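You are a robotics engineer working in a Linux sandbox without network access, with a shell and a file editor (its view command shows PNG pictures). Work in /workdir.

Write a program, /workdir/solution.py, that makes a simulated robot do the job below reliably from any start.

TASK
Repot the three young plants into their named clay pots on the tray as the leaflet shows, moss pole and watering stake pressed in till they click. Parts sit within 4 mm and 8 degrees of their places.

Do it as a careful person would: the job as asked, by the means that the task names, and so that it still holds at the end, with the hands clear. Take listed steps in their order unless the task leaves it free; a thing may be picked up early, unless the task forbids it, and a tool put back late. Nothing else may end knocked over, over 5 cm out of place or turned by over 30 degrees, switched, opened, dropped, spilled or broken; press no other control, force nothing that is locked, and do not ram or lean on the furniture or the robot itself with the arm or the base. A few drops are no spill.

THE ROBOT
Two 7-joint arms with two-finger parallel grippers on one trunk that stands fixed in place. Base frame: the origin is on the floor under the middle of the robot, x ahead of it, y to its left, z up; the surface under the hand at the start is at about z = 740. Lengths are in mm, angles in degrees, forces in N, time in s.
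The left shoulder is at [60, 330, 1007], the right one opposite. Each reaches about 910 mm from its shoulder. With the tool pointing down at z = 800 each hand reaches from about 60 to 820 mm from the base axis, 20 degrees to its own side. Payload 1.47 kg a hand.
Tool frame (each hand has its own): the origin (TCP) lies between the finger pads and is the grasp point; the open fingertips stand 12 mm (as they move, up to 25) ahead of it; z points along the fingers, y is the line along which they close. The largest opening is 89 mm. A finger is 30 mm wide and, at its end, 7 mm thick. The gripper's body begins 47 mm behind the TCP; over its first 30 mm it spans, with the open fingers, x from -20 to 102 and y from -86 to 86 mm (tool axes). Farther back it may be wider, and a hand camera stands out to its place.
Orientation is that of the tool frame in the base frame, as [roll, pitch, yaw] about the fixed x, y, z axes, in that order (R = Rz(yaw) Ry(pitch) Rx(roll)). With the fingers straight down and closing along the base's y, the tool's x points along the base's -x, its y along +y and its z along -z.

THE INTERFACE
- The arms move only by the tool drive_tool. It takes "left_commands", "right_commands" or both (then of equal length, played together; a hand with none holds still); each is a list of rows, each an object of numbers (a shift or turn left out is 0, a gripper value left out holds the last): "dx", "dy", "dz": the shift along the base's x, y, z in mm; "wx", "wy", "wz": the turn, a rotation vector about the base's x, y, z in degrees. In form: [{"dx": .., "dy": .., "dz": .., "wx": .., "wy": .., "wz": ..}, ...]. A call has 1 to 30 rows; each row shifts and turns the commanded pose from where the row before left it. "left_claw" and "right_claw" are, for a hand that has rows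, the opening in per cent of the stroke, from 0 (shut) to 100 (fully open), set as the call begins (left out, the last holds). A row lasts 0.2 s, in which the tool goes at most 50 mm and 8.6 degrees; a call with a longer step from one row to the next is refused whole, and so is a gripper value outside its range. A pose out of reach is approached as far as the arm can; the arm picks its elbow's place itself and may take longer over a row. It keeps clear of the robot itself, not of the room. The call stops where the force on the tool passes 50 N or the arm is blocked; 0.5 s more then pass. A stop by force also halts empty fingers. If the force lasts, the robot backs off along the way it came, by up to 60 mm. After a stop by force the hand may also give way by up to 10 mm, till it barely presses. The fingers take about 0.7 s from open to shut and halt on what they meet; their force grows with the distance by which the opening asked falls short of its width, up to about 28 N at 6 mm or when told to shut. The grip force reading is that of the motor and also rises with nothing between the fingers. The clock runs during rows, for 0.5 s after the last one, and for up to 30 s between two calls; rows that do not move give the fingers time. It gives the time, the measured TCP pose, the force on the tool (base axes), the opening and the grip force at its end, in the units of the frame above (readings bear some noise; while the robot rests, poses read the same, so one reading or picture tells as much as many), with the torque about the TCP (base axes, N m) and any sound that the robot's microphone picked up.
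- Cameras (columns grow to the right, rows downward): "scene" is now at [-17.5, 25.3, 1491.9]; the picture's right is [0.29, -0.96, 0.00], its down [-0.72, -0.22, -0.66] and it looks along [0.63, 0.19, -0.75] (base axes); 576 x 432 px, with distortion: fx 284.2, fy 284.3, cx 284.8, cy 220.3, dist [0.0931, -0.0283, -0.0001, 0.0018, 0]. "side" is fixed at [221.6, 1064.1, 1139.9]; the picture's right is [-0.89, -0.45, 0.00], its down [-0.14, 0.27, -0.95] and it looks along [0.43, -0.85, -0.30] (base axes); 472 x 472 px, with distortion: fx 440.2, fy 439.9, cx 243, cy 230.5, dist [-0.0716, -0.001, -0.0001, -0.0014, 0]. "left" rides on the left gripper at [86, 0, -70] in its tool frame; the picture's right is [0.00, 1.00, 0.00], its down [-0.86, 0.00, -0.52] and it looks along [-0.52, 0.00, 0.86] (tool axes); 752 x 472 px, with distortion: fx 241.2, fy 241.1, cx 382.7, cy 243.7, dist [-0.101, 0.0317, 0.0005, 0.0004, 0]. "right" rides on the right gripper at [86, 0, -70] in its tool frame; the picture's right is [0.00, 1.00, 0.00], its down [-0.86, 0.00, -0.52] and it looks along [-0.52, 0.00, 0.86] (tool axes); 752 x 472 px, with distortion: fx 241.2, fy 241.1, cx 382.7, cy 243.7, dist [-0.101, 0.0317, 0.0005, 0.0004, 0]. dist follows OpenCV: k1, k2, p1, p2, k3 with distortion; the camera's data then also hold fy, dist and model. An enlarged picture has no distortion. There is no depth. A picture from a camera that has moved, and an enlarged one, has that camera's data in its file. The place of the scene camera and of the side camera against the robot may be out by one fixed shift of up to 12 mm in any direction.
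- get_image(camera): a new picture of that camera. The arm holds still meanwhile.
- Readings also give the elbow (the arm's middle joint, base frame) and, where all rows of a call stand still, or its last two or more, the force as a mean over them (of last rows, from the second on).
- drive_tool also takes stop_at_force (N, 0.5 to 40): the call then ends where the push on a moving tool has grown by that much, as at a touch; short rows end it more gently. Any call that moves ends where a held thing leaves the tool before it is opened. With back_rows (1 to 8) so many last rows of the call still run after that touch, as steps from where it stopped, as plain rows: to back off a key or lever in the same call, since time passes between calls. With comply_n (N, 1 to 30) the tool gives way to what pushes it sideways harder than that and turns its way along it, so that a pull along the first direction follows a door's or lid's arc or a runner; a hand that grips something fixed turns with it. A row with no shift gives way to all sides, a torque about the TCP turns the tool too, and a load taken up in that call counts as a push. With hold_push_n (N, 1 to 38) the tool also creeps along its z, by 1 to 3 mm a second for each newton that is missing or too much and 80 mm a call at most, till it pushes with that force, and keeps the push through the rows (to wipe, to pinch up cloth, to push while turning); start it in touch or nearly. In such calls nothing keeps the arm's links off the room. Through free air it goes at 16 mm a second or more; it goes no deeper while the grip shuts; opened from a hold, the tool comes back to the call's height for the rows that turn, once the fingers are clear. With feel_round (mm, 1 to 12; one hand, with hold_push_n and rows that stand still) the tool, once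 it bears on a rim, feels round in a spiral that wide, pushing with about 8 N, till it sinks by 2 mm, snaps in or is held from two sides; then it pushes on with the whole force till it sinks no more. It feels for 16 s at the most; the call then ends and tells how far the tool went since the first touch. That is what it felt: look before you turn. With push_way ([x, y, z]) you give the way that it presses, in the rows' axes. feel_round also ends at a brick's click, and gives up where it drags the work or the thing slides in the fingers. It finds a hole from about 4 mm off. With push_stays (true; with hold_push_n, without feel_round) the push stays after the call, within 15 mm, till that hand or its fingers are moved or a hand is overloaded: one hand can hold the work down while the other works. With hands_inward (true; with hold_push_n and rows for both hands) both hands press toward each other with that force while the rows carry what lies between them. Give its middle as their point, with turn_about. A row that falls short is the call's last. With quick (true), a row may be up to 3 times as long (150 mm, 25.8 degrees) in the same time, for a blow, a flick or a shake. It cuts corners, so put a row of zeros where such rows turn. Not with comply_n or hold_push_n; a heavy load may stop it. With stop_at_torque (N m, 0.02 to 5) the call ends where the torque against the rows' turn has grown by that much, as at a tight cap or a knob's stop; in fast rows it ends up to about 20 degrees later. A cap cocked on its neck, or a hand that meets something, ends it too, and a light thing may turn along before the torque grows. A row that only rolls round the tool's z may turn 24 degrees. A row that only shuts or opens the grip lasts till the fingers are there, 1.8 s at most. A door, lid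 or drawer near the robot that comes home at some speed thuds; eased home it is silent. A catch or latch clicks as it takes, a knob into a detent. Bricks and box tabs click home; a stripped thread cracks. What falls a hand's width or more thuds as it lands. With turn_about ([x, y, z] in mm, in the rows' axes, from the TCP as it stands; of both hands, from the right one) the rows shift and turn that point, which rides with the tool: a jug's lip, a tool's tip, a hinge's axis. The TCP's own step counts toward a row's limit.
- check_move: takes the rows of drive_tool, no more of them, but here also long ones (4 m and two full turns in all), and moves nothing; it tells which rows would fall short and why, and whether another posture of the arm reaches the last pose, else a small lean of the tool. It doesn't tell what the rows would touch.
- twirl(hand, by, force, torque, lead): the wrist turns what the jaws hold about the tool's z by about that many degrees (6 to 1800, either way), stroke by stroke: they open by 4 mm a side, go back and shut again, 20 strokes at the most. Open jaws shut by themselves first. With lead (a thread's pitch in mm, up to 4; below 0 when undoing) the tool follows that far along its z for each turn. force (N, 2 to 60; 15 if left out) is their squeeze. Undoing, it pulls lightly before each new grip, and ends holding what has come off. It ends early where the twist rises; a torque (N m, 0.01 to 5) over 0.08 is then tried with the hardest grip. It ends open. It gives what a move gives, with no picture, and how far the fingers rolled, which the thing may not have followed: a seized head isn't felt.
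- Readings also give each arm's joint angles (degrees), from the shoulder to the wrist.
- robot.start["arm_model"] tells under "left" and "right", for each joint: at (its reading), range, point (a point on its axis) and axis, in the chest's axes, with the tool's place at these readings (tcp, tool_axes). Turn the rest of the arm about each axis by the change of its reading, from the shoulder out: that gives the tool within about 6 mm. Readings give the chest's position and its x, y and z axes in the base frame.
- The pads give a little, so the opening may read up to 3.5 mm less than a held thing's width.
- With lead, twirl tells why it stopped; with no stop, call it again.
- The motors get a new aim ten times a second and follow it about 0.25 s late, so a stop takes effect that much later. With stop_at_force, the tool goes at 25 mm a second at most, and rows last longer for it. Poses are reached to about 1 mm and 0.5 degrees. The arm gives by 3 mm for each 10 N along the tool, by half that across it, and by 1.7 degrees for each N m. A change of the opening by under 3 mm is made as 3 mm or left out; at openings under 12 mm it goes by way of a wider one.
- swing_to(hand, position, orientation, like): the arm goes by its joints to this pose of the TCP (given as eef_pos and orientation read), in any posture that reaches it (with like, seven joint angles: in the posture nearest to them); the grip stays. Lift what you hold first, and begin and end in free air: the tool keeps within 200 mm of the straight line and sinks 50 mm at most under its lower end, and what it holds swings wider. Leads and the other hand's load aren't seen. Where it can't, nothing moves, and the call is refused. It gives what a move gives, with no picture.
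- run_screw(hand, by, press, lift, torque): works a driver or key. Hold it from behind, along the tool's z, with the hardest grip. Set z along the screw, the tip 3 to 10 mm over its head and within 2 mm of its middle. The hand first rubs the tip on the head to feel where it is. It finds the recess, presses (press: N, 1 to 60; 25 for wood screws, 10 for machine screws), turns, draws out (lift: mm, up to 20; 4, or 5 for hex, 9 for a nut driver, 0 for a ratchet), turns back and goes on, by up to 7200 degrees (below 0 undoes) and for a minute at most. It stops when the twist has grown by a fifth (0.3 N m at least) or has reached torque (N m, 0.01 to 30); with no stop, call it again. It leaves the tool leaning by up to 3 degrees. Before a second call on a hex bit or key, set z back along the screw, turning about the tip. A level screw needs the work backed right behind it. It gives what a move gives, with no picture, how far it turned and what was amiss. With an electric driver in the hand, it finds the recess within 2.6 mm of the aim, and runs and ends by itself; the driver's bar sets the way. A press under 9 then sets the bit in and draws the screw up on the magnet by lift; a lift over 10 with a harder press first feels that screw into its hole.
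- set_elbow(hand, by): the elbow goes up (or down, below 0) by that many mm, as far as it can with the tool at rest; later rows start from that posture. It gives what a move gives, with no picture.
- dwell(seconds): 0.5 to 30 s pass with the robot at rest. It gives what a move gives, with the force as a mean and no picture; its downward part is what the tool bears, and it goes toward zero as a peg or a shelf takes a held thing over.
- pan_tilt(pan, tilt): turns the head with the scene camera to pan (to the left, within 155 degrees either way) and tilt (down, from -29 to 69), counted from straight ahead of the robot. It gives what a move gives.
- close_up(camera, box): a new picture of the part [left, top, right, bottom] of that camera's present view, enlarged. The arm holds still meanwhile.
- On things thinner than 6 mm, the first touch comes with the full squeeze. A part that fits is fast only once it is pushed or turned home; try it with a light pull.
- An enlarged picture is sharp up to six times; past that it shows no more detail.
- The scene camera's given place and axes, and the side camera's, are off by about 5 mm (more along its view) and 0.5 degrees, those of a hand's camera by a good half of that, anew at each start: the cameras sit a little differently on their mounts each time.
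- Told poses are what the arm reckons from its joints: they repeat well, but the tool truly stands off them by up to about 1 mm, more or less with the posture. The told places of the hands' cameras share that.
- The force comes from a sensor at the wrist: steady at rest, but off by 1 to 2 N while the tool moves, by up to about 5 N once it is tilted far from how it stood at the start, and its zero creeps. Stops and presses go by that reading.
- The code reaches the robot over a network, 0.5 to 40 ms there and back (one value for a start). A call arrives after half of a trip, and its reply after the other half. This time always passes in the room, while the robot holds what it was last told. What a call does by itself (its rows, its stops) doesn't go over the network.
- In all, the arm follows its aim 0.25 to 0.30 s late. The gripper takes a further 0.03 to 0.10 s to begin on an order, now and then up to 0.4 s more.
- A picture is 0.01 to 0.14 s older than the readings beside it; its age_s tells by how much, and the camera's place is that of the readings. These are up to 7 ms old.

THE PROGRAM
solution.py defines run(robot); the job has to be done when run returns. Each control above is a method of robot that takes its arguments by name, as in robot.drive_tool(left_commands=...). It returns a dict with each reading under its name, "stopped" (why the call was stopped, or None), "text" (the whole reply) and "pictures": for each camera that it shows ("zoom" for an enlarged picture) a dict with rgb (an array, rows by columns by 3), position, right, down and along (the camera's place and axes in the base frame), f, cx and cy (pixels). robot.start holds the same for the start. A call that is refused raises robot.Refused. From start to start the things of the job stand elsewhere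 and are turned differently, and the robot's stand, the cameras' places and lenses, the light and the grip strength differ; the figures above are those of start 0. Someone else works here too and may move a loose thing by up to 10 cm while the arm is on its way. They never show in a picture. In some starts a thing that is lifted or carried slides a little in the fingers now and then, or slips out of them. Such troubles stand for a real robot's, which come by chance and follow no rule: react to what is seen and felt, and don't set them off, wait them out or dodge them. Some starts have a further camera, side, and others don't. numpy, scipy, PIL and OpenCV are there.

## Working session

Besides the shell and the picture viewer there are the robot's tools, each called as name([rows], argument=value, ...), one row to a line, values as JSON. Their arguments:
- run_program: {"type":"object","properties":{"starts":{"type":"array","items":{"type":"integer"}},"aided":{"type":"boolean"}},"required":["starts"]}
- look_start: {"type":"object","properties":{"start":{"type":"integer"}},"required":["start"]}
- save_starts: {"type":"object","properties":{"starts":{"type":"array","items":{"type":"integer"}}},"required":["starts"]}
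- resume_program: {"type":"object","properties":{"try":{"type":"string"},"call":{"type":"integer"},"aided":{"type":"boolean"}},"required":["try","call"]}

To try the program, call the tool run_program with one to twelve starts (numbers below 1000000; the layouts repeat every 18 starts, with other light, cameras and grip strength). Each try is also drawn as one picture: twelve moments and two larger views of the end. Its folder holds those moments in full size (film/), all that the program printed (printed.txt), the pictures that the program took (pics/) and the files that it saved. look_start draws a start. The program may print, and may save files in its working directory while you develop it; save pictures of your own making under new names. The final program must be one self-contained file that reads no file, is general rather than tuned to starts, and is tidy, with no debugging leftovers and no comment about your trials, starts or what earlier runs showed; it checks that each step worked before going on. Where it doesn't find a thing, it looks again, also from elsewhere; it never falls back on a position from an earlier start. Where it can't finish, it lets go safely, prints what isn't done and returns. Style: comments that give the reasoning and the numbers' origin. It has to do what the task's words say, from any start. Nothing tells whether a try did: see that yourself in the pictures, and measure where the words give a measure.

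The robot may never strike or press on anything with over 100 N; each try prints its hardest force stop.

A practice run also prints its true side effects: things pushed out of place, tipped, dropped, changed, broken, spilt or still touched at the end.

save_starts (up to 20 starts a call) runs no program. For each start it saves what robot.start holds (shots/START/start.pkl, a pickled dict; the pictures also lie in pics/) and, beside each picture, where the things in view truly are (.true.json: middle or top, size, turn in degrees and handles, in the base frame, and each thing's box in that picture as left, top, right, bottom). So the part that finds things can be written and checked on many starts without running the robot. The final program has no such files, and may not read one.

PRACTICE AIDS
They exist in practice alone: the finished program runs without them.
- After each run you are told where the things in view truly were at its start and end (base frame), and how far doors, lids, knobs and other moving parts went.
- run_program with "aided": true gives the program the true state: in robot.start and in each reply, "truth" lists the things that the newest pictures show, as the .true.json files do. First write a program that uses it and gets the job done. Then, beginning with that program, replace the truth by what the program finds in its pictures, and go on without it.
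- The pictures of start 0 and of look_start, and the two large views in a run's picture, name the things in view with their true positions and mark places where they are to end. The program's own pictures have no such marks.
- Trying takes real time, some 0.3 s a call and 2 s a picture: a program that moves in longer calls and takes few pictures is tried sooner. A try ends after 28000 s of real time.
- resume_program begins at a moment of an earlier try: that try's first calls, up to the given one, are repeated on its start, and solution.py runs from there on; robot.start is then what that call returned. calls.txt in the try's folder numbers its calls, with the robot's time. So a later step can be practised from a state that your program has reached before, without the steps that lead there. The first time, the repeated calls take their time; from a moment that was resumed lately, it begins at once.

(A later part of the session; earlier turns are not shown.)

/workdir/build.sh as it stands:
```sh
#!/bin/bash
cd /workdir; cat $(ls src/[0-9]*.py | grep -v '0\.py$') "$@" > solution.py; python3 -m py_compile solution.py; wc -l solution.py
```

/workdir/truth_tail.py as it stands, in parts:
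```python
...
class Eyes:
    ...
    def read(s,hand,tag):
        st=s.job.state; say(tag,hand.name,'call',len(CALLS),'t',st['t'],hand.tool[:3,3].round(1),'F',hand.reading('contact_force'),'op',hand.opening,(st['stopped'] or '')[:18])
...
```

run_program(starts=[124,119], aided=true)

```text
start 124: the program ran to its end; ended at 902 s after 440 calls; force stops 0; side effects: none; picture: runs/054_start124/film.png
truly, at the start (base frame, mm): windowsill tray middle [726.0, 90.0, 750.0], turned -89.0 degrees; terracotta windowsill pot middle [712.0, 486.0, 790.0], turned 12.0 degrees; drain disc middle [442.0, 64.0, 755.0], turned -173.0 degrees; young monstera middle [768.0, -219.0, 861.0], turned 10.0 degrees; cream windowsill pot middle [451.0, 443.0, 790.0], turned -90.0 degrees; drain disc middle [573.0, 159.0, 755.0], turned 122.0 degrees; young money tree middle [656.0, -240.0, 856.0], turned 10.0 degrees; slate windowsill pot middle [479.0, 304.0, 790.0], turned -171.0 degrees; drain disc middle [586.0, 24.0, 755.0], turned 148.0 degrees; young elephant ear middle [542.0, -258.0, 872.0], turned 10.0 degrees; moss pole middle [595.0, -112.0, 857.0], turned -90.0 degrees; watering stake middle [535.0, -112.0, 808.0], turned -90.0 degrees; cane block middle [565.0, -112.0, 759.0], turned -90.0 degrees; nursery pack middle [654.0, -230.0, 777.0], turned -80.0 degrees
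truly, at the end (base frame, mm): windowsill tray middle [726.0, 90.0, 750.0], turned -89.0 degrees; terracotta windowsill pot middle [724.0, 225.0, 794.0], turned -89.0 degrees; drain disc middle [727.0, 89.0, 764.0], turned -149.0 degrees; young monstera middle [714.0, 224.0, 869.0], turned -88.0 degrees; cream windowsill pot middle [726.0, 89.0, 794.0], turned -89.0 degrees; drain disc middle [724.0, 225.0, 764.0], turned 121.0 degrees; young money tree middle [714.0, 87.0, 865.0], turned -88.0 degrees; slate windowsill pot middle [729.0, -45.0, 794.0], turned -92.0 degrees; drain disc middle [730.0, -46.0, 764.0], turned 149.0 degrees; young elephant ear middle [734.0, -54.0, 881.0], turned 21.0 degrees; moss pole middle [745.0, 225.0, 908.0], turned -73.0 degrees; watering stake middle [723.0, -25.0, 859.0], turned -114.0 degrees
Looking again, as the drain disc for the terracotta pot is not where it was.
Looking again, as no free way to carry the money tree.
All three plants are repotted.

start 119: the program ran to its end; ended at 693 s after 368 calls; force stops 0; side effects: none; picture: runs/054_start119/film.png
truly, at the start (base frame, mm): windowsill tray middle [732.0, 73.0, 750.0], turned 88.0 degrees; terracotta windowsill pot middle [654.0, 481.0, 790.0], turned 93.0 degrees; drain disc middle [665.0, 359.0, 755.0], turned 169.0 degrees; young monstera middle [791.0, -233.0, 861.0], turned -4.0 degrees; cream windowsill pot middle [508.0, 479.0, 790.0], turned -5.0 degrees; drain disc middle [484.0, 162.0, 755.0], turned 140.0 degrees; young money tree middle [677.0, -226.0, 856.0], turned -4.0 degrees; slate windowsill pot middle [553.0, 331.0, 790.0], turned -171.0 degrees; drain disc middle [513.0, 64.0, 755.0], turned 62.0 degrees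; young elephant ear middle [562.0, -216.0, 872.0], turned -4.0 degrees; moss pole middle [571.0, -90.0, 857.0], turned -76.0 degrees; watering stake middle [513.0, -104.0, 808.0], turned -76.0 degrees; cane block middle [542.0, -97.0, 759.0], turned -76.0 degrees; nursery pack middle [678.0, -216.0, 777.0], turned -94.0 degrees; cedar slat middle [525.0, -515.0, 750.0], turned -88.0 degrees; cedar slat middle [577.0, -519.0, 750.0], turned -91.0 degrees
truly, at the end (base frame, mm): windowsill tray middle [732.0, 73.0, 750.0], turned 88.0 degrees; terracotta windowsill pot middle [737.0, 209.0, 794.0], turned 90.0 degrees; drain disc middle [736.0, 208.0, 764.0], turned 178.0 degrees; young monstera middle [728.0, 210.0, 869.0], turned -90.0 degrees; cream windowsill pot middle [732.0, 72.0, 794.0], turned -93.0 degrees; drain disc middle [732.0, 72.0, 764.0], turned 146.0 degrees; young money tree middle [723.0, 73.0, 865.0], turned -94.0 degrees; slate windowsill pot middle [727.0, -62.0, 794.0], turned 90.0 degrees; drain disc middle [726.0, -59.0, 764.0], turned 59.0 degrees; young elephant ear middle [729.0, -69.0, 881.0], turned 17.0 degrees; moss pole middle [759.0, 209.0, 908.0], turned -49.0 degrees; watering stake middle [720.0, -40.0, 859.0], turned -87.0 degrees
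All three plants are repotted.
```

```bash
cd /workdir && ./build.sh && md5sum solution.py; ls runs/054_start124; for n in 124 119; do grep -A9 "^--- money.*final" runs/054_start$n/log.txt | cut -c1-150; done; grep -B8 TROUBLE runs/054_start124/log.txt | cut -c1-150
```

```text
2288 solution.py
17179fd7230f60031fe34f01f9926f92  solution.py
calls.txt
carry1.pkl
carry2.pkl
carry3.pkl
carry4.pkl
carry5.pkl
data.pkl
film
film.png
log.txt
pics
printed.txt
solution.py
--- money tree left az 0 tilt 59 t final c203 t396
    entry p58 money tree ev 259 moved [ 0.6 -3.4] y2 err [3 2 0] y2
    grasp p59 money tree ev 184 moved [-3.2 -1.8] y4 err [-1  0  0] y6
    lift p60  m 0.63/186 [ 1.6 -0.4 -0.8] [-4.  0.  2.]
  lifted c215 t416 op 18.7 gf 27.5
!!! TROUBLE no free way to carry the money tree c215 t416
!!! TROUBLE no free way to carry the money tree c215 t416
!!! TROUBLE no free way to carry the money tree c215 t416
!!! TROUBLE no free way to carry the money tree c215 t416
!!! TROUBLE no free way to carry the money tree c215 t416
--
--- money tree left az 45 tilt 74 t final c255 t505
    entry p71 money tree ev 249 moved [1.7 1.3] y-0 err [2 2 0] y0
    grasp p72 money tree ev 0 moved [0. 0.] y0 err [2 2 0] y0
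    lift p73  m 0.50/152 [ 0.4 -0.1 -2.3] [ 1. -0. -0.]
  lifted c269 t532 op 18.0 gf 27.9
    near p74 cream pot ev 0 moved [0. 0.] y0 err [-1  1  0] y1
    near p74 tray ev 0 moved [0. 0.] y0 err [0 0 0] y0
    load m 0.50  err [3 0 0] y0
    near p75 cream pot ev 0 moved [0. 0.] y0 err [-1  1  0] y1
    near p75 tray ev 0 moved [0. 0.] y0 err [0 0 0] y0
--- money tree left az 0 tilt 59 t final c207 t369
    entry p58 money tree ev 266 moved [-0.1 -3.5] y-0 err [0 1 0] y0
    grasp p59 money tree ev 161 moved [-0.9 -0.7] y2 err [0 1 0] y2
    lift p60  m 0.62/163 [ 0.6 -1.1  0. ] [-2. -0.  2.]
  lifted c220 t391 op 18.7 gf 27.7
    near p61 cream pot ev 0 moved [0. 0.] y0 err [0 0 0] y0
    near p61 tray ev 0 moved [0. 0.] y0 err [0 0 0] y0
    load m 0.57  err [1 2 0] y2
    near p62 cream pot ev 42 moved [-0.   0.3] y-0 err [0 0 0] y0
    load m 0.57  err [1 1 0] y2
    near p22 tray ev 38 moved [-0.6  0.4] y-0 err [0 0 0] y0
    load m 0.88 SLID [-3.   0.9 -0.1] [-0.7 -0.4  1. ] err [0 0 2] y4
    feel 4.0 stop short [-0.3 -0.   9.5] F [ 0.6 -0.4 -2. ] c80
    out p23 slate pot ev 137 moved [-0.1  0.4] y0 err [-1  1  0] y3
=== labels c92 t170 [-1, 1, -3] [0, 1, -3] unread 0
--- drain disc for the terracotta pot left az 0 tilt 0  final c92 t170
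    entry p29 drain disc f ev 48 moved [-1.  -0.7] y0 err [-1  1  0] y1
    grasp p30 drain disc f ev -35 moved [0. 0.] y0 err [-26 -82   0] y0
!!! TROUBLE the drain disc for the terracotta pot is not where it was c97 t187
--
    load m 0.72  err [0 0 1] y0
    feel 4.0 stop short [ 0.8 -0.1  9.3] F [ 0.5  0.3 -1.4] c200
    out p57 elephant ear ev 196 moved [0.2 1. ] y-0 err [0 0 0] y-1
--- money tree left az 0 tilt 59 t final c203 t396
    entry p58 money tree ev 259 moved [ 0.6 -3.4] y2 err [3 2 0] y2
    grasp p59 money tree ev 184 moved [-3.2 -1.8] y4 err [-1  0  0] y6
    lift p60  m 0.63/186 [ 1.6 -0.4 -0.8] [-4.  0.  2.]
  lifted c215 t416 op 18.7 gf 27.5
!!! TROUBLE no free way to carry the money tree c215 t416
!!! TROUBLE no free way to carry the money tree c215 t416
!!! TROUBLE no free way to carry the money tree c215 t416
!!! TROUBLE no free way to carry the money tree c215 t416
!!! TROUBLE no free way to carry the money tree c215 t416
```

```bash
cd /workdir && md5sum solution.py final_candidate.py && wc -l solution.py && python -c "import ast;ast.parse(open('solution.py').read());print('ok')" && grep -nE "open\(|pickle|np\.load|np\.save|imwrite|imread|truth" solution.py | head -20; echo ---; grep -niE "start [0-9]|trial|earlier run|run 0|debug|TODO" solution.py | head -20; echo ---; sed -n 1,60p solution.py
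```

```text
17179fd7230f60031fe34f01f9926f92  solution.py
17179fd7230f60031fe34f01f9926f92  final_candidate.py
2288 solution.py
ok
2216:    def is_open(self, thing):
2224:        return [thing for thing in (*bench.pots, *bench.discs, *bench.plants[::-1], *bench.canes) if self.is_open(thing)]
2234:                if not bench.is_home(pot, angle=angle) and (self.is_open(pot) or self.is_open(plant)):
---
455:        def misses(trial):
457:            at = nudged(T, trial, pivot)
1490:def trial_turns(thing, T, turn, step):
1506:            T = search(sights, T, span, step, trial_turns(thing, T, turn, step))[0]
1515:        starts += search([(view, outline) for view in group], around, span, 2.5, trial_turns(thing, around, turn, 3.5), count)
1671:            trials = []
1680:                    trials += [(thing, fix) for fix in fixes if fix.match > thing.sure]
1681:            for thing, fix in sorted(trials, key=lambda trial: -merit(trial[1])):
---
"""Repots the three young plants as the leaflet shows.

The leaflet's steps: the pots into the tray's rings (from the left: terracotta, cream, slate; labels to the front),
a drain disc into each with its peg up, the plants (monstera, money tree, elephant ear), then the moss pole into the
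monstera's socket and the watering stake into the elephant ear's, each pressed till it clicks.

The program keeps a model of every part and fits its outline to the hand cameras' pictures: from overhead for the
whole bench, and from close by before each grip and after each release. Every move is rehearsed on a model of the
arm, and its last stretch is felt for. After any trouble the hands are freed, the bench is surveyed anew, and what
is still open is taken up again.
"""

from collections import namedtuple
from functools import lru_cache, partial
from itertools import islice, permutations, product

import cv2
import numpy as np
from scipy import ndimage
from scipy.spatial import cKDTree
from scipy.spatial.transform import Rotation

UP = np.array([0.0, 0.0, 1.0])


# ---------------------------------------------------------------- poses (4 x 4, mm)

def rot(axis, degrees):
    return Rotation.from_rotvec(np.radians(degrees) * np.asarray(axis, float)).as_matrix()


def rot_z(degrees):
    c, s = np.cos(np.radians(degrees)), np.sin(np.radians(degrees))
    return np.array([[c, -s, 0], [s, c, 0], [0, 0, 1.0]])


def pose(position=(0, 0, 0), axes=None):
    T = np.eye(4)
    T[:3, 3] = position
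    if axes is not None:
        T[:3, :3] = axes
    return T


def upright(x, y, z, yaw=0.0):
    return pose((x, y, z), rot_z(yaw))


def inverse(T):
    return pose(-T[:3, :3].T @ T[:3, 3], T[:3, :3].T)


def apply(T, points):
    return np.asarray(points, float) @ T[:3, :3].T + T[:3, 3]


def shifted(T, by):
    return pose(T[:3, 3] + by, T[:3, :3])
```

```bash
cd /workdir && cat j53.py && python j53.py; ls runs | tail -20
```

```text
from marg import *
# tray | terracotta, cream, slate | discs | monstera, money, ear | pole, stake   (x y z yaw)
R={132:"708 133 750 -90|709 270 794 91|708 135 794 92|708 0 794 91|701 271 869 -88|698 136 865 -91|711 -11 881 20|732 271 908 0|701 18 859 0|706 134 764 0|709 270 764 0|708 -2 764 0",
135:"724 155 750 -93|731 290 794 -95|723 154 794 -93|717 20 794 85|722 291 869 -93|716 155 865 -93|720 11 881 16|753 289 908 0|712 41 859 0|732 289 764 0|723 155 764 0|718 20 764 0",
118:"720 230 750 -90|721 363 794 -87|721 228 794 -92|719 95 794 -88|711 363 869 -89|711 231 865 -90|723 86 881 19|742 363 908 0|714 115 859 0|720 94 764 0|721 364 764 0|721 229 764 0",
119:"732 73 750 88|738 209 794 89|732 73 794 -93|727 -62 794 88|729 209 869 -91|726 74 865 -92|730 -71 881 18|759 209 908 0|721 -41 859 0|738 209 764 0|733 71 764 0|727 -59 764 0",
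120:"716 187 750 -87|710 323 794 -86|717 186 794 93|722 51 794 -89|700 322 869 -84|708 187 865 -87|727 44 881 23|731 325 908 0|715 72 859 0|719 187 764 0|724 53 764 0|709 323 764 0",
121:"722 141 750 -95|734 275 794 85|721 141 794 86|710 5 794 -99|726 276 869 -95|713 141 865 -95|713 -4 881 14|757 273 908 0|705 26 859 0|735 274 764 0|711 5 764 0|721 141 764 0",
122:"732 227 750 -94|740 362 794 85|732 227 794 -96|723 93 794 88|731 364 869 -93|722 229 865 -94|726 84 881 18|762 362 908 0|717 114 859 0|740 362 764 0|730 227 764 0|723 92 764 0",
123:"720 230 750 -90|719 366 794 -90|720 229 794 89|720 96 794 93|711 366 869 -89|711 230 865 -90|724 87 881 20|742 366 908 0|713 116 859 0|722 229 764 0|722 96 764 0|718 366 764 0",
124:"726 90 750 -89|724 226 794 -90|726 88 794 -89|729 -47 794 -92|715 225 869 -87|714 88 865 -89|733 -54 881 21|746 226 908 0|722 -25 859 0|726 88 764 0|725 224 764 0|729 -47 764 0",
125:"732 56 750 87|739 192 794 86|732 55 794 -94|726 -79 794 -93|730 191 869 -91|724 55 865 -92|730 -89 881 17|761 190 908 0|721 -59 859 0|740 192 764 0|727 -80 764 0",
126:"724 230 750 -90|724 365 794 89|724 231 794 -88|724 95 794 -94|716 366 869 -90|715 231 865 -91|728 87 881 21|747 365 908 0|718 116 859 0|725 366 764 0|724 231 764 0|723 95 764 0",
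127:"728 67 750 -89|726 203 794 -89|727 67 794 90|731 -69 794 -93|718 203 869 -87|719 68 865 -90|735 -76 881 19|749 204 908 0|725 -47 859 0|726 202 764 0|729 67 764 0|731 -67 764 0"}
NM=['tray','terracotta w','cream w','slate w','monstera','money','elephant','moss pole','stake','disc','disc','disc']
def go(R):
  for n,s in R.items():
    v=[np.array(x.split(),float) for x in s.split('|')]
    print(n,judge([(a,b[:3],b[3]) for a,b in zip(NM,v)]))
if __name__=='__main__': go(R)
132 2.7 2 | te 2.2/1 d 0.0/0 mon 1.1/2(3.3/1) c 0.6/0 cr 2.0/2 d 2.2/0 mon 0.9/-1(2.9/-3) sl 2.0/1 d 2.0/0 ele 2.7/0(0.7/-1) c 0.5/0
135 3.1 2 | te 0.2/-2 d 1.4/0 mon 0.2/0(0.4/2) c 0.3/0 cr 1.4/0 d 1.0/0 mon 3.1/0(2.1/0) sl 0.2/-2 d 1.0/0 ele 0.8/-1(1.0/1) c 0.5/0
118 3.1 3 | te 2.2/3 d 1.0/0 mon 1.2/1(2.4/-2) c 0.2/0 cr 2.2/-2 d 1.0/0 mon 3.1/0(1.5/2) sl 1.0/2 d 1.4/0 ele 1.4/-1(0.6/-3) c 1.0/0
119 4.1 1 | te 1.7/1 d 0.0/0 mon 0.7/1(1.2/0) c 1.3/0 cr 0.0/-1 d 2.2/0 mon 4.1/0(4.1/1) sl 0.3/0 d 3.0/0 ele 0.7/0(0.6/0) c 0.8/0
120 2.8 3 | te 1.6/1 d 1.0/0 mon 1.3/3(0.6/2) c 0.4/0 cr 1.4/0 d 2.2/0 mon 1.9/0(2.1/0) sl 1.6/-2 d 2.8/0 ele 2.0/0(0.6/2) c 0.4/0
121 2.2 4 | te 0.5/0 d 1.4/0 mon 0.8/0(1.2/0) c 0.4/0 cr 1.0/1 d 0.0/0 mon 2.2/0(1.3/-1) sl 1.5/-4 d 1.0/0 ele 1.0/-1(2.0/3) c 0.6/0
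122 2.0 2 | te 1.5/-1 d 0.0/0 mon 1.1/1(2.1/2) c 0.3/0 cr 0.0/-2 d 2.0/0 mon 1.4/0(1.4/2) sl 0.8/2 d 1.0/0 ele 0.7/2(0.8/0) c 0.8/0
123 2.0 3 | te 1.4/0 d 1.0/0 mon 0.9/1(0.7/1) c 0.2/0 cr 1.0/-1 d 2.0/0 mon 1.5/0(1.1/1) sl 1.0/3 d 2.0/0 ele 1.3/0(1.1/-3) c 0.5/0
124 2.2 3 | te 1.1/-1 d 2.2/0 mon 1.1/2(0.2/3) c 0.2/0 cr 2.0/0 d 0.0/0 mon 2.0/0(2.6/0) sl 2.1/-3 d 0.0/0 ele 1.6/0(1.7/3) c 0.2/0
125 2.1 2 | te 1.2/-1 d 1.0/0 mon 1.7/2(0.5/3) c 0.2/0 cr 1.0/-1 d ? mon 2.1/1(2.4/2) sl 1.1/0 d 1.4/0 ele 2.1/0(3.1/0) c 0.5/0
126 1.4 4 | te 0.0/-1 d 1.4/0 mon 0.9/0(0.9/1) c 0.5/0 cr 1.0/2 d 0.0/0 mon 1.1/-1(1.4/-3) sl 0.0/-4 d 1.0/0 ele 1.0/1(1.0/5) c 1.0/0
127 2.3 4 | te 1.1/0 d 1.0/0 mon 0.8/2(1.5/2) c 0.2/0 cr 1.0/-1 d 2.0/0 mon 2.3/-1(1.5/0) sl 1.2/-4 d 2.0/0 ele 1.8/-2(1.9/2) c 0.2/0
051_start112
051_start117
052_start109
052_start110
052_start112
052_start117
053_start118
053_start119
053_start120
053_start121
053_start122
053_start123
053_start124
053_start125
053_start126
053_start127
053_start132
053_start135
054_start119
054_start124
```

run_program(starts=[128,129,130,131,133,134,136,137,138,139])

```text
start 128: the program ran to its end; ended at 663 s after 355 calls; force stops 0; side effects: none; picture: runs/055_start128/film.png
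truly, at the start (base frame, mm): windowsill tray middle [707.0, 206.0, 750.0], turned -90.0 degrees; terracotta windowsill pot middle [707.0, 539.0, 790.0], turned 10.0 degrees; drain disc middle [494.0, 525.0, 755.0], turned 143.0 degrees; young monstera middle [812.0, -101.0, 861.0], turned 5.0 degrees; cream windowsill pot middle [495.0, 410.0, 790.0], turned -89.0 degrees; drain disc middle [567.0, 211.0, 755.0], turned 15.0 degrees; young money tree middle [698.0, -113.0, 856.0], turned 5.0 degrees; slate windowsill pot middle [416.0, 256.0, 790.0], turned -56.0 degrees; drain disc middle [453.0, 123.0, 755.0], turned 149.0 degrees; young elephant ear middle [583.0, -123.0, 872.0], turned 5.0 degrees; moss pole middle [594.0, 27.0, 857.0], turned -96.0 degrees; watering stake middle [534.0, 33.0, 808.0], turned -96.0 degrees; cedar slat middle [525.0, -415.0, 750.0], turned -88.0 degrees; cane block middle [564.0, 30.0, 759.0], turned -96.0 degrees; cedar slat middle [577.0, -419.0, 750.0], turned -91.0 degrees; nursery pack middle [697.0, -103.0, 777.0], turned -85.0 degrees
truly, at the end (base frame, mm): windowsill tray middle [707.0, 206.0, 750.0], turned -90.0 degrees; terracotta windowsill pot middle [708.0, 341.0, 794.0], turned 89.0 degrees; drain disc middle [706.0, 343.0, 764.0], turned 153.0 degrees; young monstera middle [699.0, 342.0, 869.0], turned -88.0 degrees; cream windowsill pot middle [708.0, 207.0, 794.0], turned -92.0 degrees; drain disc middle [708.0, 207.0, 764.0], turned 31.0 degrees; young money tree middle [698.0, 208.0, 865.0], turned -90.0 degrees; slate windowsill pot middle [708.0, 72.0, 794.0], turned -92.0 degrees; drain disc middle [706.0, 72.0, 764.0], turned 152.0 degrees; young elephant ear middle [711.0, 63.0, 881.0], turned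 20.0 degrees; moss pole middle [730.0, 343.0, 908.0], turned -60.0 degrees; watering stake middle [701.0, 92.0, 859.0], turned -67.0 degrees
All three plants are repotted.

start 129: the program ran to its end; ended at 719 s after 385 calls; force stops 0; side effects: none; picture: runs/055_start129/film.png
truly, at the start (base frame, mm): windowsill tray middle [734.0, 100.0, 750.0], turned -93.0 degrees; terracotta windowsill pot middle [733.0, 515.0, 790.0], turned -88.0 degrees; drain disc middle [579.0, 96.0, 755.0], turned -100.0 degrees; young monstera middle [748.0, -232.0, 861.0], turned -3.0 degrees; cream windowsill pot middle [553.0, 427.0, 790.0], turned -30.0 degrees; drain disc middle [506.0, 4.0, 755.0], turned -85.0 degrees; young money tree middle [634.0, -226.0, 856.0], turned -3.0 degrees; slate windowsill pot middle [472.0, 270.0, 790.0], turned -103.0 degrees; drain disc middle [452.0, 136.0, 755.0], turned -75.0 degrees; young elephant ear middle [519.0, -218.0, 872.0], turned -3.0 degrees; moss pole middle [594.0, -109.0, 857.0], turned -101.0 degrees; watering stake middle [535.0, -98.0, 808.0], turned -101.0 degrees; nursery pack middle [634.0, -216.0, 777.0], turned -93.0 degrees; cane block middle [565.0, -104.0, 759.0], turned -101.0 degrees; cedar slat middle [525.0, -565.0, 750.0], turned -88.0 degrees; cedar slat middle [577.0, -569.0, 750.0], turned -91.0 degrees
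truly, at the end (base frame, mm): windowsill tray middle [735.0, 100.0, 750.0], turned -93.0 degrees; terracotta windowsill pot middle [742.0, 234.0, 794.0], turned -94.0 degrees; drain disc middle [734.0, 99.0, 764.0], turned -92.0 degrees; young monstera middle [733.0, 234.0, 869.0], turned -90.0 degrees; cream windowsill pot middle [734.0, 99.0, 794.0], turned -93.0 degrees; drain disc middle [726.0, -36.0, 764.0], turned -91.0 degrees; young money tree middle [722.0, 98.0, 865.0], turned -93.0 degrees; slate windowsill pot middle [728.0, -36.0, 794.0], turned -91.0 degrees; drain disc middle [744.0, 234.0, 764.0], turned -62.0 degrees; young elephant ear middle [730.0, -45.0, 881.0], turned 18.0 degrees; moss pole middle [764.0, 233.0, 908.0], turned -77.0 degrees; watering stake middle [720.0, -16.0, 859.0], turned -101.0 degrees
All three plants are repotted.

start 130: the program ran to its end; ended at 831 s after 430 calls; force stops 0; side effects: none; picture: runs/055_start130/film.png
truly, at the start (base frame, mm): windowsill tray middle [726.0, 153.0, 750.0], turned -89.0 degrees; terracotta windowsill pot middle [681.0, 556.0, 790.0], turned 20.0 degrees; drain disc middle [586.0, 183.0, 755.0], turned 4.0 degrees; young monstera middle [715.0, -182.0, 861.0], turned 12.0 degrees; cream windowsill pot middle [395.0, 428.0, 790.0], turned 117.0 degrees; drain disc middle [494.0, 128.0, 755.0], turned 69.0 degrees; young money tree middle [604.0, -207.0, 856.0], turned 12.0 degrees; slate windowsill pot middle [459.0, 266.0, 790.0], turned -101.0 degrees; drain disc middle [584.0, 66.0, 755.0], turned -17.0 degrees; young elephant ear middle [491.0, -230.0, 872.0], turned 12.0 degrees; moss pole middle [524.0, -30.0, 857.0], turned -84.0 degrees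; watering stake middle [464.0, -36.0, 808.0], turned -84.0 degrees; nursery pack middle [602.0, -197.0, 777.0], turned -78.0 degrees; cane block middle [494.0, -33.0, 759.0], turned -84.0 degrees; cedar slat middle [577.0, -519.0, 750.0], turned -91.0 degrees; cedar slat middle [525.0, -515.0, 750.0], turned -88.0 degrees
truly, at the end (base frame, mm): windowsill tray middle [726.0, 153.0, 750.0], turned -89.0 degrees; terracotta windowsill pot middle [725.0, 287.0, 794.0], turned 90.0 degrees; drain disc middle [724.0, 287.0, 764.0], turned 2.0 degrees; young monstera middle [718.0, 288.0, 869.0], turned -88.0 degrees; cream windowsill pot middle [726.0, 154.0, 794.0], turned 89.0 degrees; drain disc middle [726.0, 153.0, 764.0], turned 94.0 degrees; young money tree middle [717.0, 154.0, 865.0], turned -89.0 degrees; slate windowsill pot middle [728.0, 18.0, 794.0], turned -93.0 degrees; drain disc middle [729.0, 15.0, 764.0], turned -38.0 degrees; young elephant ear middle [732.0, 7.0, 881.0], turned 20.0 degrees; moss pole middle [749.0, 288.0, 908.0], turned -89.0 degrees; watering stake middle [721.0, 36.0, 859.0], turned -69.0 degrees
Looking again, as the cream pot is not where it was.
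Looking again, as the money tree did not come along as it was taken.
All three plants are repotted.

start 131: the program ran to its end; ended at 636 s after 346 calls; force stops 0; side effects: none; picture: runs/055_start131/film.png
truly, at the start (base frame, mm): windowsill tray middle [708.0, 243.0, 750.0], turned -88.0 degrees; terracotta windowsill pot middle [683.0, 608.0, 790.0], turned -29.0 degrees; drain disc middle [537.0, 303.0, 755.0], turned -140.0 degrees; young monstera middle [811.0, -164.0, 861.0], turned -21.0 degrees; cream windowsill pot middle [477.0, 608.0, 790.0], turned -3.0 degrees; drain disc middle [397.0, 219.0, 755.0], turned 0.0 degrees; young money tree middle [704.0, -123.0, 856.0], turned -21.0 degrees; slate windowsill pot middle [456.0, 458.0, 790.0], turned -176.0 degrees; drain disc middle [492.0, -24.0, 755.0], turned -13.0 degrees; young elephant ear middle [597.0, -80.0, 872.0], turned -21.0 degrees; moss pole middle [535.0, 137.0, 857.0], turned -99.0 degrees; watering stake middle [476.0, 146.0, 808.0], turned -99.0 degrees; cane block middle [505.0, 141.0, 759.0], turned -99.0 degrees; nursery pack middle [708.0, -114.0, 777.0], turned -111.0 degrees; cedar slat middle [525.0, -415.0, 750.0], turned -88.0 degrees; cedar slat middle [577.0, -419.0, 750.0], turned -91.0 degrees
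truly, at the end (base frame, mm): windowsill tray middle [708.0, 243.0, 750.0], turned -88.0 degrees; terracotta windowsill pot middle [702.0, 379.0, 794.0], turned -88.0 degrees; drain disc middle [701.0, 377.0, 764.0], turned -149.0 degrees; young monstera middle [694.0, 378.0, 869.0], turned -87.0 degrees; cream windowsill pot middle [708.0, 242.0, 794.0], turned -88.0 degrees; drain disc middle [709.0, 242.0, 764.0], turned 2.0 degrees; young money tree middle [698.0, 243.0, 865.0], turned -88.0 degrees; slate windowsill pot middle [713.0, 109.0, 794.0], turned 91.0 degrees; drain disc middle [714.0, 108.0, 764.0], turned 2.0 degrees; young elephant ear middle [717.0, 100.0, 881.0], turned 22.0 degrees; moss pole middle [725.0, 379.0, 908.0], turned -87.0 degrees; watering stake middle [705.0, 129.0, 859.0], turned -82.0 degrees
All three plants are repotted.

start 133: the program ran to its end; ended at 764 s after 400 calls; force stops 0; side effects: none; picture: runs/055_start133/film.png
truly, at the start (base frame, mm): windowsill tray middle [729.0, 95.0, 750.0], turned -91.0 degrees; terracotta windowsill pot middle [722.0, 425.0, 790.0], turned 166.0 degrees; drain disc middle [593.0, 136.0, 755.0], turned -7.0 degrees; young monstera middle [831.0, -211.0, 861.0], turned 13.0 degrees; cream windowsill pot middle [599.0, 571.0, 790.0], turned 5.0 degrees; drain disc middle [599.0, 456.0, 755.0], turned -111.0 degrees; young money tree middle [720.0, -239.0, 856.0], turned 13.0 degrees; slate windowsill pot middle [493.0, 253.0, 790.0], turned 94.0 degrees; drain disc middle [552.0, 41.0, 755.0], turned -136.0 degrees; young elephant ear middle [608.0, -264.0, 872.0], turned 13.0 degrees; moss pole middle [542.0, -58.0, 857.0], turned -86.0 degrees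; watering stake middle [482.0, -63.0, 808.0], turned -86.0 degrees; cane block middle [512.0, -60.0, 759.0], turned -86.0 degrees; cedar slat middle [525.0, -515.0, 750.0], turned -88.0 degrees
truly, at the end (base frame, mm): windowsill tray middle [729.0, 95.0, 750.0], turned -91.0 degrees; terracotta windowsill pot middle [733.0, 230.0, 794.0], turned 88.0 degrees; drain disc middle [728.0, 94.0, 764.0], turned -1.0 degrees; young monstera middle [724.0, 231.0, 869.0], turned -91.0 degrees; cream windowsill pot middle [729.0, 94.0, 794.0], turned -93.0 degrees; young money tree middle [720.0, 95.0, 865.0], turned -91.0 degrees; slate windowsill pot middle [727.0, -41.0, 794.0], turned 89.0 degrees; drain disc middle [727.0, -41.0, 764.0], turned -149.0 degrees; young elephant ear middle [731.0, -50.0, 881.0], turned 24.0 degrees; moss pole middle [755.0, 230.0, 908.0], turned -59.0 degrees; watering stake middle [719.0, -21.0, 859.0], turned -69.0 degrees
Looking again, as the money tree did not come along as it was taken.
All three plants are repotted.

start 134: the program ran to its end; ended at 697 s after 374 calls; force stops 0; side effects: none; picture: runs/055_start134/film.png
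truly, at the start (base frame, mm): windowsill tray middle [739.0, 149.0, 750.0], turned -90.0 degrees; terracotta windowsill pot middle [722.0, 512.0, 790.0], turned 61.0 degrees; drain disc middle [604.0, 173.0, 755.0], turned -25.0 degrees; young monstera middle [826.0, -283.0, 861.0], turned -20.0 degrees; cream windowsill pot middle [490.0, 503.0, 790.0], turned -81.0 degrees; drain disc middle [589.0, 83.0, 755.0], turned -105.0 degrees; young money tree middle [718.0, -245.0, 856.0], turned -20.0 degrees; slate windowsill pot middle [505.0, 326.0, 790.0], turned -87.0 degrees; drain disc middle [459.0, 84.0, 755.0], turned 105.0 degrees; young elephant ear middle [610.0, -205.0, 872.0], turned -20.0 degrees; moss pole middle [617.0, -48.0, 857.0], turned -67.0 degrees; watering stake middle [562.0, -72.0, 808.0], turned -67.0 degrees; cane block middle [590.0, -60.0, 759.0], turned -67.0 degrees; nursery pack middle [722.0, -236.0, 777.0], turned -110.0 degrees
truly, at the end (base frame, mm): windowsill tray middle [739.0, 149.0, 750.0], turned -90.0 degrees; terracotta windowsill pot middle [740.0, 284.0, 794.0], turned 90.0 degrees; drain disc middle [740.0, 284.0, 764.0], turned -32.0 degrees; young monstera middle [730.0, 285.0, 869.0], turned -89.0 degrees; cream windowsill pot middle [739.0, 149.0, 794.0], turned -91.0 degrees; drain disc middle [738.0, 15.0, 764.0], turned -118.0 degrees; young money tree middle [730.0, 151.0, 865.0], turned -90.0 degrees; slate windowsill pot middle [740.0, 15.0, 794.0], turned -88.0 degrees; drain disc middle [741.0, 150.0, 764.0], turned 116.0 degrees; young elephant ear middle [742.0, 6.0, 881.0], turned 22.0 degrees; moss pole middle [761.0, 285.0, 908.0], turned -59.0 degrees; watering stake middle [731.0, 34.0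, 859.0], turned -54.0 degrees
Looking again, as the drain disc for the slate pot is not where it was.
All three plants are repotted.

start 136: the program ran to its end; ended at 778 s after 425 calls; force stops 0; side effects: none; picture: runs/055_start136/film.png
truly, at the start (base frame, mm): windowsill tray middle [720.0, 230.0, 750.0], turned -90.0 degrees; terracotta windowsill pot middle [686.0, 597.0, 790.0], turned -163.0 degrees; drain disc middle [378.0, 94.0, 755.0], turned 63.0 degrees; young monstera middle [819.0, -67.0, 861.0], turned 1.0 degrees; cream windowsill pot middle [454.0, 592.0, 790.0], turned -64.0 degrees; drain disc middle [611.0, 211.0, 755.0], turned -171.0 degrees; young money tree middle [704.0, -70.0, 856.0], turned 1.0 degrees; slate windowsill pot middle [479.0, 304.0, 790.0], turned -84.0 degrees; drain disc middle [491.0, 165.0, 755.0], turned 123.0 degrees; young elephant ear middle [589.0, -71.0, 872.0], turned 1.0 degrees; moss pole middle [591.0, 46.0, 857.0], turned -89.0 degrees; watering stake middle [531.0, 44.0, 808.0], turned -89.0 degrees; cane block middle [561.0, 45.0, 759.0], turned -89.0 degrees; nursery pack middle [704.0, -60.0, 777.0], turned -89.0 degrees
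truly, at the end (base frame, mm): windowsill tray middle [720.0, 230.0, 750.0], turned -90.0 degrees; terracotta windowsill pot middle [720.0, 366.0, 794.0], turned -91.0 degrees; drain disc middle [721.0, 96.0, 764.0], turned 30.0 degrees; young monstera middle [712.0, 366.0, 869.0], turned -89.0 degrees; cream windowsill pot middle [720.0, 231.0, 794.0], turned -88.0 degrees; drain disc middle [719.0, 365.0, 764.0], turned 180.0 degrees; young money tree middle [711.0, 232.0, 865.0], turned -91.0 degrees; slate windowsill pot middle [720.0, 96.0, 794.0], turned -86.0 degrees; drain disc middle [720.0, 231.0, 764.0], turned 118.0 degrees; young elephant ear middle [724.0, 88.0, 881.0], turned 20.0 degrees; moss pole middle [743.0, 367.0, 908.0], turned -59.0 degrees; watering stake middle [714.0, 117.0, 859.0], turned -52.0 degrees
Looking again, as the moss pole did not come along as it was taken.
All three plants are repotted.

start 137: the program ran to its end; ended at 698 s after 364 calls; force stops 0; side effects: none; picture: runs/055_start137/film.png
truly, at the start (base frame, mm): windowsill tray middle [732.0, 73.0, 750.0], turned 88.0 degrees; terracotta windowsill pot middle [654.0, 481.0, 790.0], turned 93.0 degrees; drain disc middle [665.0, 359.0, 755.0], turned 169.0 degrees; young monstera middle [791.0, -233.0, 861.0], turned -4.0 degrees; cream windowsill pot middle [508.0, 479.0, 790.0], turned -5.0 degrees; drain disc middle [484.0, 162.0, 755.0], turned 140.0 degrees; young money tree middle [677.0, -226.0, 856.0], turned -4.0 degrees; slate windowsill pot middle [553.0, 331.0, 790.0], turned -171.0 degrees; drain disc middle [513.0, 64.0, 755.0], turned 62.0 degrees; young elephant ear middle [562.0, -216.0, 872.0], turned -4.0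 degrees; moss pole middle [571.0, -90.0, 857.0], turned -76.0 degrees; watering stake middle [513.0, -104.0, 808.0], turned -76.0 degrees; cane block middle [542.0, -97.0, 759.0], turned -76.0 degrees; nursery pack middle [678.0, -216.0, 777.0], turned -94.0 degrees; cedar slat middle [525.0, -515.0, 750.0], turned -88.0 degrees
truly, at the end (base frame, mm): windowsill tray middle [732.0, 73.0, 750.0], turned 88.0 degrees; terracotta windowsill pot middle [737.0, 208.0, 794.0], turned 88.0 degrees; drain disc middle [739.0, 210.0, 764.0], turned 176.0 degrees; young monstera middle [730.0, 208.0, 869.0], turned -93.0 degrees; cream windowsill pot middle [732.0, 71.0, 794.0], turned -98.0 degrees; drain disc middle [732.0, 72.0, 764.0], turned 146.0 degrees; young money tree middle [724.0, 72.0, 865.0], turned -92.0 degrees; slate windowsill pot middle [726.0, -62.0, 794.0], turned -97.0 degrees; drain disc middle [725.0, -64.0, 764.0], turned 58.0 degrees; young elephant ear middle [730.0, -71.0, 881.0], turned 17.0 degrees; moss pole middle [761.0, 206.0, 908.0], turned -45.0 degrees; watering stake middle [721.0, -41.0, 859.0], turned -86.0 degrees
All three plants are repotted.

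start 138: the program ran to its end; ended at 668 s after 352 calls; force stops 0; side effects: none; picture: runs/055_start138/film.png
truly, at the start (base frame, mm): windowsill tray middle [716.0, 187.0, 750.0], turned -87.0 degrees; terracotta windowsill pot middle [729.0, 558.0, 790.0], turned 3.0 degrees; drain disc middle [463.0, 223.0, 755.0], turned -141.0 degrees; young monstera middle [748.0, -114.0, 861.0], turned 8.0 degrees; cream windowsill pot middle [533.0, 644.0, 790.0], turned 117.0 degrees; drain disc middle [573.0, 132.0, 755.0], turned 23.0 degrees; young money tree middle [634.0, -131.0, 856.0], turned 8.0 degrees; slate windowsill pot middle [515.0, 463.0, 790.0], turned -36.0 degrees; drain disc middle [470.0, 329.0, 755.0], turned 152.0 degrees; young elephant ear middle [520.0, -145.0, 872.0], turned 8.0 degrees; moss pole middle [564.0, 4.0, 857.0], turned -104.0 degrees; watering stake middle [506.0, 19.0, 808.0], turned -104.0 degrees; cane block middle [535.0, 11.0, 759.0], turned -104.0 degrees; cedar slat middle [525.0, -415.0, 750.0], turned -88.0 degrees; nursery pack middle [633.0, -121.0, 777.0], turned -82.0 degrees; cedar slat middle [577.0, -419.0, 750.0], turned -91.0 degrees
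truly, at the end (base frame, mm): windowsill tray middle [716.0, 187.0, 750.0], turned -87.0 degrees; terracotta windowsill pot middle [708.0, 324.0, 794.0], turned -87.0 degrees; drain disc middle [716.0, 187.0, 764.0], turned -148.0 degrees; young monstera middle [700.0, 324.0, 869.0], turned -85.0 degrees; cream windowsill pot middle [715.0, 188.0, 794.0], turned 93.0 degrees; drain disc middle [720.0, 55.0, 764.0], turned 33.0 degrees; young money tree middle [706.0, 189.0, 865.0], turned -88.0 degrees; slate windowsill pot middle [723.0, 52.0, 794.0], turned -88.0 degrees; drain disc middle [707.0, 322.0, 764.0], turned 156.0 degrees; young elephant ear middle [726.0, 45.0, 881.0], turned 25.0 degrees; moss pole middle [731.0, 326.0, 908.0], turned -101.0 degrees; watering stake middle [713.0, 73.0, 859.0], turned -97.0 degrees
All three plants are repotted.

start 139: the program ran to its end; ended at 712 s after 386 calls; force stops 0; side effects: none; picture: runs/055_start139/film.png
truly, at the start (base frame, mm): windowsill tray middle [722.0, 142.0, 750.0], turned -95.0 degrees; terracotta windowsill pot middle [721.0, 513.0, 790.0], turned 69.0 degrees; drain disc middle [499.0, 163.0, 755.0], turned -152.0 degrees; young monstera middle [776.0, -184.0, 861.0], turned -2.0 degrees; cream windowsill pot middle [559.0, 529.0, 790.0], turned 73.0 degrees; drain disc middle [427.0, -78.0, 755.0], turned -130.0 degrees; young money tree middle [661.0, -182.0, 856.0], turned -2.0 degrees; slate windowsill pot middle [543.0, 307.0, 790.0], turned 2.0 degrees; drain disc middle [514.0, 54.0, 755.0], turned -175.0 degrees; young elephant ear middle [546.0, -178.0, 872.0], turned -2.0 degrees; moss pole middle [595.0, -62.0, 857.0], turned -90.0 degrees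; watering stake middle [535.0, -62.0, 808.0], turned -90.0 degrees; cane block middle [565.0, -62.0, 759.0], turned -90.0 degrees; nursery pack middle [662.0, -172.0, 777.0], turned -92.0 degrees; cedar slat middle [525.0, -515.0, 750.0], turned -88.0 degrees
truly, at the end (base frame, mm): windowsill tray middle [722.0, 141.0, 750.0], turned -95.0 degrees; terracotta windowsill pot middle [734.0, 274.0, 794.0], turned 86.0 degrees; drain disc middle [734.0, 274.0, 764.0], turned -157.0 degrees; young monstera middle [724.0, 276.0, 869.0], turned -94.0 degrees; cream windowsill pot middle [722.0, 143.0, 794.0], turned 87.0 degrees; drain disc middle [712.0, 5.0, 764.0], turned -123.0 degrees; young money tree middle [713.0, 144.0, 865.0], turned -95.0 degrees; slate windowsill pot middle [710.0, 5.0, 794.0], turned -96.0 degrees; drain disc middle [722.0, 142.0, 764.0], turned 175.0 degrees; young elephant ear middle [714.0, -3.0, 881.0], turned 14.0 degrees; moss pole middle [754.0, 274.0, 908.0], turned -64.0 degrees; watering stake middle [707.0, 27.0, 859.0], turned -90.0 degrees
All three plants are repotted.
```

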